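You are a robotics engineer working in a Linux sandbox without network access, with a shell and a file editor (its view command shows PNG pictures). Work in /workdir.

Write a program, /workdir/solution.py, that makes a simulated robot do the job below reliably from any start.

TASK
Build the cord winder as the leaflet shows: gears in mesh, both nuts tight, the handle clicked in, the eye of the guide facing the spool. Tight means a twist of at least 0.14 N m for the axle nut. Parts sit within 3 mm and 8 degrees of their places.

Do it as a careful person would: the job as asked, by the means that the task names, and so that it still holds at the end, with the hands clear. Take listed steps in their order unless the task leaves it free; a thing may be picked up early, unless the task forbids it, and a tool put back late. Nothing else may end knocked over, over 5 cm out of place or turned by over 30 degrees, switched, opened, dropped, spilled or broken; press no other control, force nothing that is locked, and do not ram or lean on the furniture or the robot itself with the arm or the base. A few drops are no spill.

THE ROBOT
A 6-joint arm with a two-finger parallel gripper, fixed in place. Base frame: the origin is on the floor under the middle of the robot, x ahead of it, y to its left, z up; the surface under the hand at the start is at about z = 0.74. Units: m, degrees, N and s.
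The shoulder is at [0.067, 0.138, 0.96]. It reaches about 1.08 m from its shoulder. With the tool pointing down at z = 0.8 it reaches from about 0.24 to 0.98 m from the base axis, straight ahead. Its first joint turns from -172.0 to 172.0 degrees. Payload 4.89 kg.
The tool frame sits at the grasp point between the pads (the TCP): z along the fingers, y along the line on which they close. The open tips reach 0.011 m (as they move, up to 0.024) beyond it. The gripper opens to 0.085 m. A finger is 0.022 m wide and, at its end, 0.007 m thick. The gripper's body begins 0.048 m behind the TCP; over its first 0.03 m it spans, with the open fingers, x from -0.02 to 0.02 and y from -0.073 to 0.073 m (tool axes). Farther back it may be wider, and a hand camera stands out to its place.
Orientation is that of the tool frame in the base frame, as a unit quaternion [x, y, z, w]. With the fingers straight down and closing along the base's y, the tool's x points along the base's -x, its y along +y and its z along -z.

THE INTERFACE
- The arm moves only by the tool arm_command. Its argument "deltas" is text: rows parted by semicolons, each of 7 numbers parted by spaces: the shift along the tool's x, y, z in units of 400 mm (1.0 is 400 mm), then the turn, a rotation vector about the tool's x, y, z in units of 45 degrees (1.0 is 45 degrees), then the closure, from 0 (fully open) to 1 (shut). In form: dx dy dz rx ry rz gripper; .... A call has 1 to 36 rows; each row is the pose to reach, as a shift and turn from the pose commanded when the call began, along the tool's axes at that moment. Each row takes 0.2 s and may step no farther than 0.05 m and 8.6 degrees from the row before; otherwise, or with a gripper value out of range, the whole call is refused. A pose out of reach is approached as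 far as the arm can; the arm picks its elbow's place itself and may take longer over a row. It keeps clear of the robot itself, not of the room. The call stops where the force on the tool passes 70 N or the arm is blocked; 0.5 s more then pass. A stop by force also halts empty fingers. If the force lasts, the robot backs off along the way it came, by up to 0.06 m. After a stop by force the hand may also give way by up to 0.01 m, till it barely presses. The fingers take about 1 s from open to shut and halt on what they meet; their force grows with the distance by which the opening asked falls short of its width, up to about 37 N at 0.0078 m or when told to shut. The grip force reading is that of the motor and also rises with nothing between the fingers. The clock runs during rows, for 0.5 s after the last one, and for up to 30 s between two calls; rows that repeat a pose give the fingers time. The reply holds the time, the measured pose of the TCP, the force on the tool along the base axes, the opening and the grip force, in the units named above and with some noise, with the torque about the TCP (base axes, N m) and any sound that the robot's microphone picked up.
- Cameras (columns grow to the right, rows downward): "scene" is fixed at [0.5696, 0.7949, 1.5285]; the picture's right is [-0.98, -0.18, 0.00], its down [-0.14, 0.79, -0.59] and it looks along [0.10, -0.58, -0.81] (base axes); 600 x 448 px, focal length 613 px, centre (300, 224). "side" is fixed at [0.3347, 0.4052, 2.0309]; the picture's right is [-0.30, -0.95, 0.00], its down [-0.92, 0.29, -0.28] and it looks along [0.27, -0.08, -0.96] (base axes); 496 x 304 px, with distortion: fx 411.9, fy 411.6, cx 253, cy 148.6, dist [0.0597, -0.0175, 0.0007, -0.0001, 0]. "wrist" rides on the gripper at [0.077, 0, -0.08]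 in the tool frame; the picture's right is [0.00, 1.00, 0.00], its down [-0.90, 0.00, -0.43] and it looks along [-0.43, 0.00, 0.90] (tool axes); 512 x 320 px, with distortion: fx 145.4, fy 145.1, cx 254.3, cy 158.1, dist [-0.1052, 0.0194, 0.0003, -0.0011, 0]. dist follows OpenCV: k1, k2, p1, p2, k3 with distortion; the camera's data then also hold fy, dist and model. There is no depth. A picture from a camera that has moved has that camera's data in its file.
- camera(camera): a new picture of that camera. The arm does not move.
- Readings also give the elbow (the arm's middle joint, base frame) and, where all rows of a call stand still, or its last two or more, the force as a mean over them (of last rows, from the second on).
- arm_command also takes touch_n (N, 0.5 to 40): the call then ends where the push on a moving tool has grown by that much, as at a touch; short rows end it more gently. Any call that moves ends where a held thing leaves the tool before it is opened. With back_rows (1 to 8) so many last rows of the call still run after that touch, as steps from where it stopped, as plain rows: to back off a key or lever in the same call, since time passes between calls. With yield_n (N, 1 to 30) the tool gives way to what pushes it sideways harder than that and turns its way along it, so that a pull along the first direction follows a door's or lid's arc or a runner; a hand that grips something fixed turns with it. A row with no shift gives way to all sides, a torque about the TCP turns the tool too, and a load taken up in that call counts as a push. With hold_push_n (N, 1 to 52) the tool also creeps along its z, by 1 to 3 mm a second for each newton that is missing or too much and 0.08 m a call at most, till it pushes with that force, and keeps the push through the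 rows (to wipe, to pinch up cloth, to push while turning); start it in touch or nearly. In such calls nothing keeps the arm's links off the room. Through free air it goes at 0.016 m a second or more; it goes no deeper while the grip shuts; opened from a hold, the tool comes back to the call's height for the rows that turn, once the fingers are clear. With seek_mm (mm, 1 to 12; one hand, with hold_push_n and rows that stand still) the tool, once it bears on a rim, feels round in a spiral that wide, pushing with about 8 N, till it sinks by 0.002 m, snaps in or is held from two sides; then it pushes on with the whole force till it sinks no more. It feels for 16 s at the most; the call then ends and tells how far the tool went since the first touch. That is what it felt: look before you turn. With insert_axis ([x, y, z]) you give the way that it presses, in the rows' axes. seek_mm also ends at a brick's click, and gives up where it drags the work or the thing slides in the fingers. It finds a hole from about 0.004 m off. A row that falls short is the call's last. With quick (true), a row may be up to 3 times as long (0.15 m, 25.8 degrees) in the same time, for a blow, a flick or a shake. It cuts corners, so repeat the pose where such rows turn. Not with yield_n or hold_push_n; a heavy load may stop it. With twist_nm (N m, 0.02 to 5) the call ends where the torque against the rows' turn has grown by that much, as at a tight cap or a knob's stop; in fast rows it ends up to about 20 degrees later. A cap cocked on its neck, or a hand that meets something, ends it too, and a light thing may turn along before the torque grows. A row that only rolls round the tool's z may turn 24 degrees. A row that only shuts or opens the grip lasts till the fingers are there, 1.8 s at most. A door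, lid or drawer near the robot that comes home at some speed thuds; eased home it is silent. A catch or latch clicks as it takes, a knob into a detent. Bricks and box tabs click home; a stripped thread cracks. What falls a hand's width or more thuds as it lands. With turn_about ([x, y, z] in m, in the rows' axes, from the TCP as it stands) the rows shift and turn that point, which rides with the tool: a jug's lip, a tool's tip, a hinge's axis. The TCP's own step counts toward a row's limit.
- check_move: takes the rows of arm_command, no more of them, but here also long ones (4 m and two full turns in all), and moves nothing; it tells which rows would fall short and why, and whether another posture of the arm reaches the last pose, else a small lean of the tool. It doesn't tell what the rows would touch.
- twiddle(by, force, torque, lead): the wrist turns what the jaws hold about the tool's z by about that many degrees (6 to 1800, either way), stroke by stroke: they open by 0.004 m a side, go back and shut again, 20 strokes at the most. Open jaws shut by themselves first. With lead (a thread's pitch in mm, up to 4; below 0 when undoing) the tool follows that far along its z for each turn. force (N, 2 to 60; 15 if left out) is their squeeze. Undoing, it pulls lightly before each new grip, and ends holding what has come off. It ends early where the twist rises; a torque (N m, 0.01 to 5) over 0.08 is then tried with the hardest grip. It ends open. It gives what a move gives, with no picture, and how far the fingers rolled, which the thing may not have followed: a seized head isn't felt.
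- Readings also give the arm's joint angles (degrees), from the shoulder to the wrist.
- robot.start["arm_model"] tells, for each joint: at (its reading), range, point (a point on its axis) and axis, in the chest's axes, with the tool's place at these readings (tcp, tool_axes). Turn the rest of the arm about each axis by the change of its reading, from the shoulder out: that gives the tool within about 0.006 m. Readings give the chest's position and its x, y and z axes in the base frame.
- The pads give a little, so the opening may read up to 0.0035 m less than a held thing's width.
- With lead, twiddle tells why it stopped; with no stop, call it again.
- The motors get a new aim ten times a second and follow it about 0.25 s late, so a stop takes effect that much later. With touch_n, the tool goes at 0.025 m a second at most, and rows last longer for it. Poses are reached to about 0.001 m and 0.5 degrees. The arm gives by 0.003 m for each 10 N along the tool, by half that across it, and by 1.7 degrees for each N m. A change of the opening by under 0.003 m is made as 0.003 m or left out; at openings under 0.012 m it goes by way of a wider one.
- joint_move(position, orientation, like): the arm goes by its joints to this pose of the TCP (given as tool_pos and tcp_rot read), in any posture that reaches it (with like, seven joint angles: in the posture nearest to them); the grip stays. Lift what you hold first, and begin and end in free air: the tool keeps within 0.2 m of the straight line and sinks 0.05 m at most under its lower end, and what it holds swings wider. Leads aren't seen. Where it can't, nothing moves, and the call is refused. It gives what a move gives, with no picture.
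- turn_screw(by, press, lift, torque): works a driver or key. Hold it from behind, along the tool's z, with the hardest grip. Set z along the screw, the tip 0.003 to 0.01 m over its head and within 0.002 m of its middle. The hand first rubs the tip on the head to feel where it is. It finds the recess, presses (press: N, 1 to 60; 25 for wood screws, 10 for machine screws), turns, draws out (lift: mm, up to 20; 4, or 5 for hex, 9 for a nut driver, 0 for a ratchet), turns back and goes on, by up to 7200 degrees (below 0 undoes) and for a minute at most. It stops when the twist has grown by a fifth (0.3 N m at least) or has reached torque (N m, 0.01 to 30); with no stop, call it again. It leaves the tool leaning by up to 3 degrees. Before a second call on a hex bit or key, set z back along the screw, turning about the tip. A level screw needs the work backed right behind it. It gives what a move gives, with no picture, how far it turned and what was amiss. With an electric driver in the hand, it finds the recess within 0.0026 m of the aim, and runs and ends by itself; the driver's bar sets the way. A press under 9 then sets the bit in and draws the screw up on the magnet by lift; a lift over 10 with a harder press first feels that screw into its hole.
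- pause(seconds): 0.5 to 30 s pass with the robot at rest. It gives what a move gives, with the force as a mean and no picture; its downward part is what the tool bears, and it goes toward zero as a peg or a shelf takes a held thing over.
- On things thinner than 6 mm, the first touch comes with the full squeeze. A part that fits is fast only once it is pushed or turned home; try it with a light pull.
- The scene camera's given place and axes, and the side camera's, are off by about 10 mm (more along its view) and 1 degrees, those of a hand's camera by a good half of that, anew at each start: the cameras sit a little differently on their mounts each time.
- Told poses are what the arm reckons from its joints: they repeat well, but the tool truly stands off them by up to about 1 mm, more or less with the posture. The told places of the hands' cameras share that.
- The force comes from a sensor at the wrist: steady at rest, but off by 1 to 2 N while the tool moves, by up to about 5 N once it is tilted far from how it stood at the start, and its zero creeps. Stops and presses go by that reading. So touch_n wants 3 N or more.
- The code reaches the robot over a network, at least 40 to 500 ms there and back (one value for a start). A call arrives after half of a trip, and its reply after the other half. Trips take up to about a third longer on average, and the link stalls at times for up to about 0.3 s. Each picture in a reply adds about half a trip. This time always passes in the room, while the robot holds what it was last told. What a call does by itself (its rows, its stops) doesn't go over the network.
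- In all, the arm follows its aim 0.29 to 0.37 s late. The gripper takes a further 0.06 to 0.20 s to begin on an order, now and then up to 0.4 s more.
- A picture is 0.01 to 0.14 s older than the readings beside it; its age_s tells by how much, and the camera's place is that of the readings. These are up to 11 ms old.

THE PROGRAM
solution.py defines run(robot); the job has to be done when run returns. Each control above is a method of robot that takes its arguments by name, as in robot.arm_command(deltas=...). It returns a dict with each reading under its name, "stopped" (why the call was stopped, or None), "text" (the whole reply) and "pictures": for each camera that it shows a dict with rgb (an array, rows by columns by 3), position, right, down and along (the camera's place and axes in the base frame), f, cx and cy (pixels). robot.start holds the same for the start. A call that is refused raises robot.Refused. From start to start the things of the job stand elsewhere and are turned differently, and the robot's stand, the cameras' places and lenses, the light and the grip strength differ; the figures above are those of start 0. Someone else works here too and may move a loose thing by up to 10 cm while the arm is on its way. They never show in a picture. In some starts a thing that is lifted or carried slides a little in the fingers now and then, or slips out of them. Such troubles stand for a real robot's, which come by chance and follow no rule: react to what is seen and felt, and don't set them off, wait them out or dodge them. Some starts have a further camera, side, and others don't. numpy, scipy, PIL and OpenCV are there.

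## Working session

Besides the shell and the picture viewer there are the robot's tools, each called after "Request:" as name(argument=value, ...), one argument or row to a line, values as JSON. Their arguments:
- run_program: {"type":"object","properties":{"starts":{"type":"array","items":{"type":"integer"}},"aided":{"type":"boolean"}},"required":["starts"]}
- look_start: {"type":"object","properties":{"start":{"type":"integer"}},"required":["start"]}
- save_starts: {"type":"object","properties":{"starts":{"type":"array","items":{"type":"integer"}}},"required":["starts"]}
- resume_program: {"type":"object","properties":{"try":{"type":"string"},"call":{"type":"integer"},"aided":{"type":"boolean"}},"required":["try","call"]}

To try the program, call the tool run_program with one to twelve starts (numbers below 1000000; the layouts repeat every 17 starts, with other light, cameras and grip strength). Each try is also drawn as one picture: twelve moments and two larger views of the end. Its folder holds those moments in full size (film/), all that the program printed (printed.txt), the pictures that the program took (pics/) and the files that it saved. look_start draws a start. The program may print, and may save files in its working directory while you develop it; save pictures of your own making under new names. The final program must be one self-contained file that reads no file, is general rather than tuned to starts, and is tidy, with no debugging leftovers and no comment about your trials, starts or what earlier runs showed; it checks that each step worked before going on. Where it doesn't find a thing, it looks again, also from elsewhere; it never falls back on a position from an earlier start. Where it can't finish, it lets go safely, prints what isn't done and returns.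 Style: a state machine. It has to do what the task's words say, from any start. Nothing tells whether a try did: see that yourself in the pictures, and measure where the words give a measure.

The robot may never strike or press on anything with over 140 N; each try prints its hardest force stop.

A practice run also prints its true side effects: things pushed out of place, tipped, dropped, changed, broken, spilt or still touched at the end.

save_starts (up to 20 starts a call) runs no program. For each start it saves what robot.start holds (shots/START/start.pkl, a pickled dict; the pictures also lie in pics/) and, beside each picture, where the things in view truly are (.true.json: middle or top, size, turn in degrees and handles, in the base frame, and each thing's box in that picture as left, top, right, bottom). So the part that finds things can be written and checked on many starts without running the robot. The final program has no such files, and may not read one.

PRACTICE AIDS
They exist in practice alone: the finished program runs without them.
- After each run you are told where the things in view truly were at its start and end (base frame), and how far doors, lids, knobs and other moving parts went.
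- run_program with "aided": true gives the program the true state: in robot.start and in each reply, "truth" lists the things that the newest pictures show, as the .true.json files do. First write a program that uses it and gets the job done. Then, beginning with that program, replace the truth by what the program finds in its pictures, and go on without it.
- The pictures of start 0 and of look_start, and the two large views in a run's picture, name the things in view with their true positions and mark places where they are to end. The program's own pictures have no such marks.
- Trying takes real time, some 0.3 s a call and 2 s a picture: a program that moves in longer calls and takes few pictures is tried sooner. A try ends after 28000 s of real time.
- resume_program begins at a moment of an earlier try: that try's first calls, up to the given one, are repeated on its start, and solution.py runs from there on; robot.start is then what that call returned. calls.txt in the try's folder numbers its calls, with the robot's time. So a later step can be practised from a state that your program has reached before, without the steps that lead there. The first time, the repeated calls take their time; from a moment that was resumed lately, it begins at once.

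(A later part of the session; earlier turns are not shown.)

```bash
cd /workdir; wc -l src/*.py; cat src/a_head.py src/b_solids.py src/c_models.py src/c_z_hand.py
```

```text
  103 src/a_head.py
  200 src/b_solids.py
   90 src/c_models.py
   42 src/c_z_hand.py
   91 src/d_view.py
  170 src/e_fit.py
  162 src/f_bench.py
  107 src/g_arm.py
  143 src/h_plan.py
  369 src/i_job.py
 1477 total
"""Builds the cord winder of the leaflet.

A state machine takes each part through the same states: locate it, pick it up, set it upright if
it lies on its side, mount it, and verify the result. Everything is measured with the wrist camera,
whose mount is calibrated on the winder base, by fitting models of the parts to edges in its pictures.
Lengths are in metres and angles in degrees; shapes are drawn in millimetres.
"""
import collections
import functools
import itertools
from dataclasses import dataclass

import cv2
import numpy as np
from scipy.spatial import cKDTree
from scipy.spatial.transform import Rotation

MM = 0.001
X, Y, Z = np.eye(3)
DOWN = np.diag([-1.0, 1.0, -1.0])


# ---------------------------------------------------------------- geometry

def unit(v):
    return v / (np.linalg.norm(v, axis=-1, keepdims=True) + 1e-12)


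def rotation(vector):
    return cv2.Rodrigues(np.array(vector, float))[0]


def turn(axis, degrees):
    return rotation(unit(np.asarray(axis, float)) * np.radians(degrees))


def angle_between(a, b):
    return np.degrees(np.arccos(np.clip(unit(a) @ unit(b), -1, 1)))


def swing(a, b):
    """The shortest rotation that takes direction a to direction b."""
    axis = np.cross(a, b)
    if np.linalg.norm(axis) < 1e-9:
        axis = np.cross(a, X if abs(a[0]) < 0.9 else Y)
    return turn(axis, angle_between(a, b))


def heading(v):
    return np.degrees(np.arctan2(v[1], v[0]))


def wrap(degrees, period=360.0):
    return (degrees + period / 2) % period - period / 2


class Pose:
    """A rigid placement: position p and axes R."""

    def __init__(self, p=(0, 0, 0), R=np.eye(3)):
        self.p, self.R = np.array(p, float), np.array(R, float)

    def __matmul__(self, other):
        return Pose(self.p + self.R @ other.p, self.R @ other.R)

    def __call__(self, points):
        return np.asarray(points) @ self.R.T + self.p

    def local(self, points):
        return (np.asarray(points) - self.p) @ self.R

    def inverse(self):
        return Pose(-self.p @ self.R, self.R.T)

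    def shifted(self, by):
        return Pose(self.p + by, self.R)

    def turned(self, R, about=None):
        about = self.p if about is None else about
        return Pose(about + R @ (self.p - about), R @ self.R)

    def tilted_to(self, tilt, own_pivot):
        """The pose with its axis at this angle from the vertical."""
        return self.turned(turn(np.cross(Z, self.axis), tilt - self.tilt), self(own_pivot))

    def toward(self, other, share):
        vector = Rotation.from_matrix(other.R @ self.R.T).as_rotvec()
        return Pose(self.p + share * (other.p - self.p), rotation(share * vector) @ self.R)

    def gap(self, other):
        """Distance and angle to another pose."""
        cosine = (np.trace(self.R.T @ other.R) - 1) / 2
        return np.linalg.norm(other.p - self.p), np.degrees(np.arccos(np.clip(cosine, -1, 1)))

    @property
    def axis(self):
        return self.R[:, 2]

    @property
    def tilt(self):
        return angle_between(self.axis, Z)


# ---------------------------------------------------------------- shapes

class Section:
    """A flat region given by an outline and its holes, with a fast inside test."""

    def __init__(self, outlines):
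        corners = np.vstack(outlines)
        self.cell = np.ptp(corners, axis=0).max() / 800
        self.origin = corners.min(0) - 2 * self.cell
        self.limit = (np.ptp(corners, axis=0) / self.cell).astype(int) + 4
        self.grid = np.zeros(self.limit[::-1] + 1, np.uint8)
        cv2.fillPoly(self.grid, [self.cells(o) for o in outlines], 1)

    def cells(self, points):
        return np.clip((points - self.origin) / self.cell + 0.5, 0, self.limit).astype(np.int32)

    def contains(self, points):
        cells = self.cells(points)
        return self.grid[cells[..., 1], cells[..., 0]] > 0


def along(a, b, step):
    """Evenly spaced points on a segment, and its direction at each."""
    count = max(1, round(np.linalg.norm(b - a) / step))
    share = (np.arange(count) + 0.5) / count
    return a + share[:, None] * (b - a), np.tile(unit(b - a), (count, 1))


def around(radius, height, step):
    """Evenly spaced points on a circle about z, and its direction at each."""
    a = np.linspace(0, 2 * np.pi, max(12, round(2 * np.pi * radius / step)), endpoint=False)
    return (np.column_stack([radius * np.cos(a), radius * np.sin(a), np.full(len(a), height)]),
            np.column_stack([-np.sin(a), np.cos(a), np.zeros(len(a))]))


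def joined(curves):
    return tuple(np.vstack(column) for column in zip(*curves))


def thinned(points, most):
    return points[np.linspace(0, len(points) - 1, min(most, len(points))).astype(int)]


def sides(outline):
    return zip(outline, np.roll(outline, -1, axis=0))


class Lathe:
    """A turned solid: a (radius, height) outline, counter-clockwise, swept round z."""

    def __init__(self, outline, at=(0, 0, 0), axes=np.eye(3), step=1.5):
        self.outline, self.step = np.array(outline, float) * MM, step * MM
        self.frame = Pose(np.array(at) * MM, axes)
        self.section = Section([self.outline])
        bends = [angle_between(*pair) for pair in sides(self.outline - np.roll(self.outline, 1, axis=0))]
        self.rims = joined([around(r, z, self.step) for (r, z), bend in zip(self.outline, bends) if r and bend > 30])

    def contains(self, points):
        q = self.frame.local(points)
        return self.section.contains(np.stack([np.hypot(q[..., 0], q[..., 1]), q[..., 2]], -1))

    def edges(self, eye):
        eye = self.frame.local(eye)
        curves = [self.rims]
        for (r0, z0), (r1, z1) in sides(self.outline):
            if z1 - z0 < self.step:
                continue
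            cosine = (r0 + (r1 - r0) / (z1 - z0) * (eye[2] - z0)) / (np.hypot(eye[0], eye[1]) + 1e-9)
            for sign in (-1, 1) if abs(cosine) < 1 else ():
                a = np.arctan2(eye[1], eye[0]) + sign * np.arccos(cosine)
                out = np.array([np.cos(a), np.sin(a), 0])
                curves.append(along(r0 * out + z0 * Z, r1 * out + z1 * Z, self.step))
        points, tangents = joined(curves)
        return self.frame(points), tangents @ self.frame.R.T

    def skin(self, step):
        rings = np.vstack([self.outline] + [along(a, b, step)[0] for a, b in sides(self.outline)])
        return self.frame(np.vstack([around(r, z, step)[0] for r, z in rings]))


class Prism:
    """An outline with holes, drawn out along z."""

    def __init__(self, outlines, bottom, top, at=(0, 0), step=1.5):
        self.outlines = [(np.array(o, float) + at) * MM for o in outlines]
        self.bottom, self.top = bottom * MM, top * MM
        self.section = Section(self.outlines)
        curves = [along(np.r_[a, z], np.r_[b, z], step * MM)
                  for o in self.outlines for a, b in sides(o) for z in (self.bottom, self.top)]
        if len(self.outlines[0]) == 4:
            curves += [along(np.r_[a, self.bottom], np.r_[a, self.top], step * MM) for a in self.outlines[0]]
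        self.curves = joined(curves)

    def contains(self, points):
        height = points[..., 2]
        return (height > self.bottom) & (height < self.top) & self.section.contains(points[..., :2])

    def edges(self, eye):
        return self.curves

    def skin(self, step):
        low, high = self.outlines[0].min(0), self.outlines[0].max(0)
        face = np.mgrid[low[0]:high[0]:step, low[1]:high[1]:step].reshape(2, -1).T
        face = face[self.section.contains(face)]
        wall = np.vstack([along(a, b, step)[0] for o in self.outlines for a, b in sides(o)])
        levels = np.linspace(self.bottom, self.top, int((self.top - self.bottom) / step) + 2)
        layers = [(face, self.bottom), (face, self.top)] + [(wall, z) for z in levels]
        return np.vstack([np.column_stack([xy, np.full(len(xy), z)]) for xy, z in layers])


class Shape:
    """A union of solids."""

    RAY_STEPS = np.r_[0.8, 1.5, np.arange(2.5, 70, 2.5)] * MM

    def __init__(self, *solids, step=1.5):
        self.solids = solids
        self.points = np.vstack([solid.skin(step * MM) for solid in solids])
        self.middle = self.points[:, 2].mean() * Z
        self.radius = np.linalg.norm(self.points - self.middle, axis=1).max()

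    def core(self):
        """Some points well inside the shape."""
        points = np.random.default_rng(0).uniform(self.points.min(0), self.points.max(0), (2000, 3))
        return points[self.contains(points[:, None] + np.vstack([X, -X, Y, -Y, Z, -Z]) * MM).all(1)][:50]

    def hull(self):
        """Points on the surface, a few millimetres apart."""
        return np.vstack([solid.skin(self.radius / 5) for solid in self.solids])

    def contains(self, points):
        return np.any([solid.contains(points) for solid in self.solids], axis=0)

    def hides(self, points, eye):
        rays = points[:, None] + unit(eye - points)[:, None] * self.RAY_STEPS[:, None]
        return self.contains(rays).any(1)

    def edges(self, eye, most=2000):
        """Points and directions of the edges that can be seen from the eye."""
        points, tangents = (thinned(column, most) for column in joined([s.edges(eye) for s in self.solids]))
        aside = unit(np.cross(tangents, eye - points)) * 0.3 * MM
        seen = ~(self.hides(points + aside, eye) & self.hides(points - aside, eye))
        return points[seen], tangents[seen]


class Terrain:
    """The height of whatever stands on the table, on a grid."""

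    CELL, COUNT = 0.002, 700

    def __init__(self, middle, heights=None):
        self.middle = middle
        self.heights = np.full((self.COUNT, self.COUNT), middle[2], np.float32) if heights is None else heights

    def cells(self, points):
        cells = np.clip((points[..., :2] - self.middle[:2]) / self.CELL + self.COUNT / 2, 0, self.COUNT - 1)
        return cells[..., 0].astype(int), cells[..., 1].astype(int)

    def under(self, points):
        return self.heights[self.cells(points)]

    def headroom(self, points):
        """How far a body's points could sink before one of them lands."""
        return (points[..., 2] - self.under(points)).min(-1)

    def hides(self, points, eye):
        rays = points[:, None] + unit(eye - points)[:, None] * np.geomspace(0.002, 0.09, 14)[:, None]
        return self.headroom(rays) < 0

    def adding(self, *bodies):
        heights = self.heights.copy()
        for points in bodies:
            np.maximum.at(heights, self.cells(points), points[:, 2].astype(np.float32))
        return Terrain(self.middle, heights)

    def widened(self, margin):
        return Terrain(self.middle, cv2.dilate(self.heights, disc(margin / self.CELL)))


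def disc(radius):
    steps = np.arange(-round(radius), round(radius) + 1)
    return (np.hypot(steps, steps[:, None]) < radius + 0.5).astype(np.uint8)


def rectangle(length, width):
    return [(sx * length / 2, sy * width / 2) for sx, sy in ((-1, -1), (1, -1), (1, 1), (-1, 1))]


def circle(radius, x=0.0):
    return [(x + radius * np.cos(a), radius * np.sin(a)) for a in np.radians(np.arange(0, 360, 15))]


def cogs(count, flank):
    """A gear's outline with a tooth along x; flank lists (radius, half width) from root to tip."""
    tooth = [(r, -w, 0) for r, w in flank] + [(r, w, 0) for r, w in flank[::-1]]
    return np.vstack([tooth @ turn(Z, 360 * k / count).T for k in range(count)])[:, :2]


# ---------------------------------------------------------------- the winder
# The base's frame has its origin in the middle of its top, and x toward the guide's socket.

SHORT_AXLE = np.array([-48.0, 0, 0]) * MM
LONG_AXLE = np.array([28.6, 0, 0]) * MM
SOCKET = np.array([92.0, 0, 0]) * MM
HANDLE_STAND = np.array([-275.0, -20, -16]) * MM
GUIDE_STAND = np.array([270.0, 80, -16]) * MM
BOARD_MIDDLE = np.array([0, 40.0, -16]) * MM
BOARD_SIZE = np.array([620.0, 190]) * MM
TABLE_LEVEL = -25 * MM
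CRANK_HOLE = np.array([-33.1, 0, 1]) * MM  # in the large gear's frame, where the handle's pin ends


def axle(at, shoulder):
    return Lathe([(0, 0), (5, 0), (5, shoulder), (2.9, shoulder), (2.9, shoulder + 11), (2, shoulder + 12),
                  (0, shoulder + 12)], at / MM)


def hub(radius, top):
    return Lathe([(5.2, 10), (radius, 10), (radius, top - 1), (radius - 1, top), (6.2, top), (5.2, top - 1)])


FIXTURE = Shape(
    Prism([rectangle(229.4, 89.4)], -16, -0.4, step=4),
    Prism([rectangle(619.2, 189.2)], -25, -16, BOARD_MIDDLE[:2] / MM, step=8),
    Prism([rectangle(20.8, 20.8), rectangle(13.1, 13.1)], -0.4, 16, SOCKET[:2] / MM, step=2),
    Prism([rectangle(40, 40), circle(4.8)], -16, -8, HANDLE_STAND[:2] / MM, step=4),
    Prism([rectangle(30, 30), rectangle(14.5, 14.5)], -16, -2, GUIDE_STAND[:2] / MM, step=4),
    axle(SHORT_AXLE, 28.5), axle(LONG_AXLE, 62.5))

@dataclass(eq=False)
class Kind:
    """What is known of a sort of part. Its frame has z along its axis, and the origin in its foot."""

    name: str
    shape: Shape
    colour: tuple           # lowest and highest tone, see View.tone
    width: float            # where it is gripped
    grip_level: float       # how high on its axis it is gripped
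    blob: float             # radius of the patch of colour that it shows from above
    rests: tuple = (0, 90)  # tilts at which it can lie on a flat top
    period: float = 0.0     # the turn after which its outline repeats; 0 for a round part
    reversible: bool = False
    twins: tuple = ()       # other poses with nearly the same outline
    mark: tuple = None      # a point and its colour, which tell those poses apart

    @property
    def height(self):
        return self.shape.points[:, 2].max()

    def nearest_rest(self, pose):
        return min(self.rests, key=lambda tilt: abs(tilt - pose.tilt))

    def reversed(self, pose):
        return pose.turned(turn(pose.R[:, 0], 180), pose(self.shape.middle))


BRASS = (-0.1, -3, -3), (0.42, -0.38, 3)
STEEL = (-0.11, -0.07, -0.5), (0.07, 0.16, 3)
SHADE = (-3, -3, -4), (3, 3, -0.15)

LARGE_GEAR = Kind(
    "large gear",
    Shape(Prism([cogs(26, [(47.6, 3.5), (51.5, 2.8), (55.3, 1.3)]), circle(4.05, CRANK_HOLE[0] / MM), circle(5.2)],
                0, 10, step=3), hub(12, 28)),
    ((-0.06, -0.32, -0.3), (0.08, -0.11, 3)), 0.024, 0.021, 0.042, rests=(0,), period=360 / 26,
    twins=tuple(Pose(R=turn(Z, k * 360 / 26)) for k in range(1, 26)), mark=(CRANK_HOLE + 0.009 * Z, SHADE))
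SMALL_GEAR = Kind(
    "small gear",
    Shape(Prism([cogs(12, [(19.5, 3.5), (23.5, 2.8), (27.2, 1.3)]), circle(5.2)], 0, 10, step=2), hub(8.9, 62)),
    ((0.48, -0.45, -3), (3, 0.15, 3)), 0.018, 0.048, 0.019, rests=(0, 109), period=360 / 12)
SPOOL = Kind(
    "spool",
    Shape(Lathe([(9.4, 0.3), (27, 0.3), (27, 3), (14, 3), (14, 45), (27, 45), (27, 47.7), (9.4, 47.7)], step=2)),
    ((-3, 0.17, -3), (-0.14, 3, 3)), 0.054, 0.0463, 0.024, reversible=True)
NUT = Kind(
    "nut", Shape(Lathe([(3.1, 0.4), (12.8, 0.4), (12.8, 11.6), (3.1, 11.6)])),
    BRASS, 0.026, 0.007, 0.011, reversible=True)
HANDLE = Kind(
    "handle", Shape(Lathe([(0, 0), (3.8, 0), (3.9, 9), (7, 9), (8.4, 21), (8.4, 43), (5.5, 49), (0, 49)])),
    ((-0.11, -0.06, -3), (0.08, 0.16, -0.2)), 0.017, 0.032, 0.011,
    twins=(Pose(0.058 * Z, turn(X, 180)),), mark=(0.004 * Z, STEEL))
GUIDE = Kind(
    "guide",
    Shape(Prism([rectangle(11.7, 11.7)], 0, 45),
          Lathe([(7, -1), (10.1, -1), (10.1, 1), (7, 1)], (0, 0, 54), turn(Y, 90), step=3)),
    BRASS, 0.012, 0.033, 0.010, period=180)


# ---------------------------------------------------------------- the hand's outline

FULL_OPENING = 0.085
CAMERA_PLACE = np.array([0.077, 0, -0.08])


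def tip_reach(opening):
    """How far the fingertips reach beyond the TCP."""
    return np.interp(opening, [0.021, 0.042, 0.064, 0.085], [0.0236, 0.0216, 0.0176, 0.0105])


def finger_boxes(opening):
    """Opposite corners of boxes, in the tool frame, that enclose the fingers and the palm."""
    half, tip = opening / 2 / MM, tip_reach(opening) / MM
    finger = np.array([[(-11, half, tip - 20), (11, half + 8, tip)],
                       [(-11, half, tip - 37), (11, half + 13, tip - 20)],
                       [(-14, half, tip - 65), (14, half + 31, tip - 37)],
                       [(-20, min(half, half / 2 + 10), tip - 60), (20, half + 14, tip - 38)],
                       [(-20, min(half, 12), -90), (20, max(62, half + 31), tip - 60)],
                       [(-38, 0, -160), (38, 45, -63)]]) * MM
    return np.vstack([finger, finger * [1, -1, 1]])


WRIST_BOXES = np.array([[(30, -30, -140), (120, 30, -64)],      # the camera
                        [(-80, -35, -145), (-30, 35, -85)],     # the housing across from it
                        [(-50, -50, -300), (50, 50, -140)]]) * MM


def box_skin(box, step):
    """Points on the faces of a box."""
    counts = np.ceil(np.abs(box[1] - box[0]) / step).astype(int)
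    share = np.indices(counts + 1).reshape(3, -1).T / counts
    return box[0] + share[np.any(share % 1 == 0, axis=1)] * (box[1] - box[0])


@functools.lru_cache(maxsize=None)
def hand_skin(opening):
    """Points on the hand, in the tool frame; they lie closest at the fingertips."""
    boxes = np.vstack([finger_boxes(opening), WRIST_BOXES])
    return np.vstack([box_skin(box, np.interp(box[1, 2], [-0.06, 0.01], [0.016, 0.004])) for box in boxes])
```

```bash
cd /workdir; cat src/d_view.py src/e_fit.py
```

```text
# ---------------------------------------------------------------- pictures

class View:
    """A picture with its camera's model; mount and cast correct the camera's told place and its colours."""

    def __init__(self, picture, tool, opening, mount, cast):
        self.picture, self.tool, self.opening, self.cast, self.masks = picture, tool, opening, cast, {}
        self.smooth = cv2.GaussianBlur(np.asarray(picture["rgb"], np.float32), (0, 0), 0.7)
        axes = np.column_stack([picture["right"], picture["down"], picture["along"]])
        self.told = Pose(picture["position"], Rotation.from_matrix(axes).as_matrix())
        self.pose = self.told @ mount
        self.focal = np.array([picture["f"], picture.get("fy", picture["f"])])
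        self.centre = np.array([picture["cx"], picture["cy"]]) - 0.5
        self.dist = np.array(picture.get("dist", np.zeros(5)), float)
        self.size = np.array(self.smooth.shape[1::-1])
        self.blocked = np.zeros(self.smooth.shape[:2], np.uint8)  # the pixels behind the fingers
        for box in finger_boxes(opening):
            outline = cv2.convexHull(self.project(tool(box_skin(box, 0.012))).round().astype(np.int32))
            cv2.polylines(cv2.fillConvexPoly(self.blocked, outline, 1), [outline], True, 1, 2)

    def project(self, points):
        q = self.pose.local(points)
        depth = np.maximum(q[..., 2], 0.3 * np.hypot(q[..., 0], q[..., 1]) + 1e-6)
        x, y = q[..., 0] / depth, q[..., 1] / depth
        r = x * x + y * y
        k1, k2, p1, p2, k3 = self.dist
        gain = 1 + r * (k1 + r * (k2 + r * k3))
        return np.stack([x * gain + 2 * p1 * x * y + p2 * (r + 2 * x * x),
                         y * gain + 2 * p2 * x * y + p1 * (r + 2 * y * y)], -1) * self.focal + self.centre

    def rays(self, pixels):
        flat = ((np.asarray(pixels, float) - self.centre) / self.focal).reshape(-1, 1, 2)
        flat = cv2.undistortPointsIter(flat, np.eye(3), self.dist, None, None, (3, 30, 1e-8))[:, 0]
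        rays = unit(np.column_stack([flat, np.ones(len(flat))]) @ self.pose.R.T)
        return rays.reshape(np.shape(pixels)[:-1] + (3,))

    def on_level(self, pixels, height):
        """Where the pixels' rays meet the level plane at this height."""
        rays = self.rays(pixels)
        return self.pose.p + rays * (height - self.pose.p[2]) / np.minimum(rays[..., 2:], -0.05)

    def shows(self, pixels):
        inside = np.all((pixels > 2) & (pixels < self.size - 3), axis=-1)
        return inside & (self.read(self.blocked, pixels) == 0)

    def sees(self, points, terrain=None):
        shown = self.shows(self.project(points))
        return shown if terrain is None else shown & ~terrain.hides(points, self.pose.p)

    def read(self, image, pixels):
        columns, rows = (np.clip(pixels[..., k] + 0.5, 0, self.size[k] - 1).astype(int) for k in (0, 1))
        return image[rows, columns]

    def tone(self, pixels):
        """The logarithms of red over green, of blue over green, and of green."""
        return np.log(self.read(self.smooth, pixels) + 6) @ [[1, 0, 0], [-1, -1, 1], [0, 1, 0]] - self.cast

    def likeness(self, pixels, colour):
        """From 0 to 1, how surely the pixels have this colour."""
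        if colour not in self.masks:
            tone = self.tone(np.indices(self.size).T)
            depth = (np.minimum(tone - colour[0], colour[1] - tone) / [0.06, 0.08, 0.3]).min(-1)
            self.masks[colour] = np.uint8(255 * np.clip(depth + 0.5, 0, 1))
        return self.read(self.masks[colour], pixels) / 255

    def grain(self):
        """Per pixel, the direction of a nearby edge as a vector at twice its angle, longer if it is clear."""
        level = np.log(self.smooth + 20)
        dx, dy = (cv2.Sobel(level, -1, *order, scale=1 / 8) for order in ((1, 0), (0, 1)))
        xx, yy, xy = (cv2.GaussianBlur(product.sum(2), (0, 0), 0.6) for product in (dx * dx, dy * dy, dx * dy))
        scale = 0.5 * (xx + yy) + cv2.GaussianBlur(xx + yy, (0, 0), 2.0) + 0.03 ** 2
        return (np.dstack([yy - xx, -2 * xy]) / scale[..., None]).astype(np.float16)

    def find_edges(self, points, tangents, reach):
        """Looks across each model edge for up to three edges of the picture. Returns their offsets
        in pixels, their strengths from 0 to 1, and how the offset changes with the point's place."""
        pixels = self.project(points)
        slopes = np.stack([self.project(points + 1e-5 * axis) - pixels for axis in (X, Y, Z)], -1) / 1e-5
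        across = unit(np.einsum("nij,nj->ni", slopes, tangents))[:, ::-1] * [1, -1]
        steps = np.arange(-reach - 1, reach + 1.01, 0.5)
        spots = (pixels[:, None] + steps[:, None] * across[:, None]).astype(np.float32)
        profile = cv2.remap(self.smooth, spots, None, cv2.INTER_CUBIC, borderMode=cv2.BORDER_REPLICATE)
        change = np.linalg.norm(profile[:, 2:] - profile[:, :-2], axis=2)
        before, here, after = change[:, :-2], change[:, 1:-1], change[:, 2:]
        offsets = steps[2:-2] + np.clip(0.25 * (before - after) / np.minimum(before - 2 * here + after, -1e-6), -1, 1)
        contrast = here * ((here >= before) & (here > after))
        best = np.arange(len(points))[:, None], np.argsort(-contrast, axis=1)[:, :3]
        return offsets[best], 1 - 1 / (1 + (contrast[best] / 12) ** 2), np.einsum("ni,nij->nj", across, slopes)


# ---------------------------------------------------------------- fitting shapes to pictures

def seen_edges(view, shape, pose, terrain=None, most=2000):
    """The shape's edges in the base frame, without those that the hand or the terrain hides."""
    points, tangents = shape.edges(pose.local(view.pose.p), most)
    points, tangents = pose(points), tangents @ pose.R.T
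    seen = view.sees(points, terrain)
    return points[seen], tangents[seen]


def settle(jacobian, offsets, strength, reach, stiffness, strain):
    """The step that lays model edges on picture edges, against springs that are strained so far.
    Also returns the share of the model's edges that then lie on one."""
    step = np.zeros(len(strain))
    for spread in np.geomspace(reach / 2, max(reach / 8, 0.45), 10):
        likeness = strength * np.exp(-0.5 * ((offsets - (jacobian @ step)[:, None]) / spread) ** 2)
        weights = strength * likeness / (likeness.sum(1, keepdims=True) + 0.15) / spread ** 2
        step = np.linalg.solve(jacobian.T * weights.sum(1) @ jacobian + np.diag(stiffness),
                               jacobian.T @ (weights * offsets).sum(1) - stiffness * strain)
    return step, likeness.max(1).mean()


def calibrate(views, base, mount, reaches):
    """Fits the base's pose and the camera's mount together to the fixture's edges."""
    stiffness = np.repeat([0.1, 0.002, 0.004], [4, 3, 3]) ** -2
    for reach in reaches:
        matches = []
        for view in views:
            view.pose = view.told @ mount
            points, tangents = seen_edges(view, FIXTURE, base)
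            offsets, strength, slopes = view.find_edges(points, tangents, reach)
            jacobian = np.column_stack([slopes, np.cross(points - base.p, slopes)[:, 2], -slopes @ view.pose.R,
                                        -np.cross(points - view.pose.p, slopes) @ view.pose.R])
            matches.append((jacobian, offsets, strength))
        strain = np.r_[np.zeros(4), mount.p, Rotation.from_matrix(mount.R).as_rotvec()]
        step, quality = settle(*joined(matches), reach, stiffness, strain)
        base = base.turned(rotation(step[3] * Z)).shifted(step[:3])
        mount = mount @ Pose(step[4:7], rotation(step[7:]))
    for view in views:
        view.pose = view.told @ mount
    return base, mount, quality


def refine(views, shape, prior, play, terrain, reaches=(4, 2, 2), axes=np.eye(3)):
    """Fits a shape's pose to its edges. Play is how far it may be from the prior: three shifts
    in mm and three turns in degrees, on the given axes. Returns the pose and the fit's quality."""
    stiffness = np.r_[np.multiply(play[:3], MM), np.radians(play[3:])] ** -2 * 16
    pose, quality = prior, 0.0
    for reach in reaches:
        middle, matches = pose(shape.middle), []
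        for view in views:
            points, tangents = seen_edges(view, shape, pose, terrain)
            if len(points) > 12:
                offsets, strength, slopes = view.find_edges(points, tangents, reach)
                jacobian = np.hstack([slopes @ axes, np.cross(points - middle, slopes) @ axes])
                matches.append((jacobian, offsets, strength))
        if not matches:
            return prior, 0.0
        turned = Rotation.from_matrix(pose.R @ prior.R.T).as_rotvec()
        strain = np.r_[(middle - prior(shape.middle)) @ axes, turned @ axes]
        step, quality = settle(*joined(matches), reach, stiffness, strain)
        pose = pose.turned(rotation(axes @ step[3:]), middle).shifted(axes @ step[:3])
    return pose, quality


def agreement(views, kind, pose, terrain, shifts=np.zeros((1, 3))):
    """For each shift of the pose, how well the pictures show the part's edges and its colour there."""
    edges, colours, expected = [], [np.zeros((len(shifts), 4))], 0
    middle, body = pose(kind.shape.middle), pose(kind.shape.core)
    for view in views:
        slide = (view.project(middle + shifts) - view.project(middle))[:, None]
        points, tangents = kind.shape.edges(pose.local(view.pose.p), most=230)
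        seen = view.sees(pose(points), terrain)
        expected += len(seen)
        pixels = view.project(pose(points[seen]))
        cosine, sine = unit(view.project(pose(points[seen] + 1e-4 * tangents[seen])) - pixels).T
        grain = view.read(view.grain, pixels + slide)
        aligned = grain[..., 0] * (cosine ** 2 - sine ** 2) + grain[..., 1] * 2 * cosine * sine
        left, right = (view.likeness(pixels + side * np.c_[sine, -cosine] + slide, kind.colour) for side in (-2, 2))
        edges.append(0.7 * aligned + 0.5 * np.abs(left - right))
        colours.append(view.likeness(view.project(body[view.sees(body, terrain)]) + slide, kind.colour))
    edges, colours = np.hstack(edges), np.hstack(colours)
    return edges.sum(1) / max(edges.shape[1], 0.7 * expected) * np.interp(colours.mean(1), [0, 0.4], [0.3, 1])


def attitudes(kind, tilts):
    """Orientations with these tilts, close enough together for a fit to start from."""
    for tilt in tilts:
        directions = np.arange(0, 360, 360 if tilt == 0 else 30 if tilt < 50 else 15)
        count = 1 if not kind.period else 2 if tilt else max(3, int(kind.period / 20))
        for direction, spin in itertools.product(directions, np.arange(count) * kind.period / count):
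            yield turn(Z, direction) @ turn(Y, tilt) @ turn(Z, spin)


def search(views, kind, spot, tilts, terrain, ground):
    """The pose on the ground near a spot in which a part best explains the pictures, and its agreement."""
    shape, trials = kind.shape, []
    span = 4 if shape.radius < 0.02 else 7
    places = np.mgrid[-span:span + 1, -span:span + 1, 0:1].reshape(3, -1).T * 0.003 + spot * [1, 1, 0]
    for R in attitudes(kind, tilts):
        middles = places - ground.headroom(places[:, None] + (shape.hull - shape.middle) @ R.T)[:, None] * Z
        usual = np.r_[spot[:2], middles[:, 2].min() + 0.003]
        scores = agreement(views, kind, Pose(usual - R @ shape.middle, R), terrain, middles - usual)
        scores[middles[:, 2] > usual[2] + 0.05] = 0
        trials.append((scores.max(), Pose(middles[scores.argmax()] - R @ shape.middle, R)))
    trials.sort(key=lambda trial: -trial[0])
    return max((follow(views, kind, pose, terrain) for _, pose in trials[:4]), key=lambda fit: fit[1])


def follow(views, kind, pose, terrain):
    """Corrects a nearly right pose of a resting part; returns it with its agreement with the pictures."""

    def merit(twin):
        marks = [view.likeness(view.project(twin(kind.mark[0])), kind.mark[1]) for view in views]
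        return agreement(views, kind, twin, terrain)[0] + 0.1 * np.mean(marks) - abs(twin.tilt - pose.tilt) // 45

    pose, _ = refine(views, kind.shape, pose, (4, 4, 2, 12, 12, 12), terrain, (4, 2))
    if kind.twins:
        pose = max([pose] + [pose @ twin for twin in kind.twins], key=merit)
    if kind.reversible and pose.tilt > 90:
        pose = kind.reversed(pose)
    rest = kind.nearest_rest(pose)
    at_rest = np.radians(abs(pose.tilt - rest)) * kind.blob < 0.0016
    if at_rest:
        pose = pose.tilted_to(rest, kind.shape.middle)
    lean = 0.001 if at_rest else 12
    pose, _ = refine(views, kind.shape, pose, (4, 4, 2, lean, lean, 12), terrain, (2, 2))
    return pose, agreement(views, kind, pose, terrain)[0]


def ground_plan(views, points, colour):
    """For each view and each point, how surely it shows the colour, and whether it is in the picture."""
    pixels = [view.project(points) for view in views]
    shown = np.array([view.shows(spots) for view, spots in zip(views, pixels)])
    return np.array([view.likeness(spots, colour) for view, spots in zip(views, pixels)]) * shown, shown


def colour_cast(views, base):
    """How the camera's tones differ from the usual ones, judged by the green base and the wooden board."""
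    green = [(x, y, 0) for x in np.arange(-0.1, 0.07, 0.005) for y in (-0.03, 0.03)]
    wood = [(x, y, BOARD_MIDDLE[2]) for x in np.arange(-0.25, 0.25, 0.01) for y in (0.055, 0.09, 0.125)]
    return (usual_tone(views, base(green)) + usual_tone(views, base(wood))) / 2 - [-0.10, -0.175, 0]


def usual_tone(views, points):
    return np.median(np.vstack([view.tone(view.project(points[view.sees(points)])) for view in views]), axis=0)


def find_base(view, table):
    """A rough pose of the base, as a green oblong on a wooden board, and how well that matches."""
    cell = 0.006
    grid = np.mgrid[-110:111, -110:111].transpose(1, 2, 0) * cell + view.pose.p[:2] + [0.15, 0]
    pixels = view.project(np.dstack([grid, np.full(grid.shape[:2], table - TABLE_LEVEL / 2)]))
    warmth = np.clip(view.tone(pixels)[..., 0], -0.45, 0.25)
    warmth = np.where(view.shows(pixels), warmth, -0.15).astype(np.float32)
    patch = np.mgrid[-60:61, -60:61].transpose(1, 2, 0) * cell
    best = (-1.0, None)
    for angle in range(0, 360, 3):
        q = patch @ turn(Z, angle)[:2, :2]
        outside = (np.abs(q - BOARD_MIDDLE[:2]) - BOARD_SIZE / 2).max(-1)
        green = np.all(np.abs(q) < [0.115, 0.045], axis=-1)
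        wood, rim = (outside < 0) & ~green, (outside > 0) & (outside < 0.03)
        pattern = wood / wood.sum() - green / green.sum() / 2 - rim / rim.sum() / 2
        match = cv2.matchTemplate(warmth, pattern.astype(np.float32), cv2.TM_CCORR)
        i, j = np.unravel_index(match.argmax(), match.shape)
        if match[i, j] > best[0]:
            best = (match[i, j], Pose([*grid[i + 60, j + 60], table - TABLE_LEVEL], turn(Z, angle)))
    return best
```

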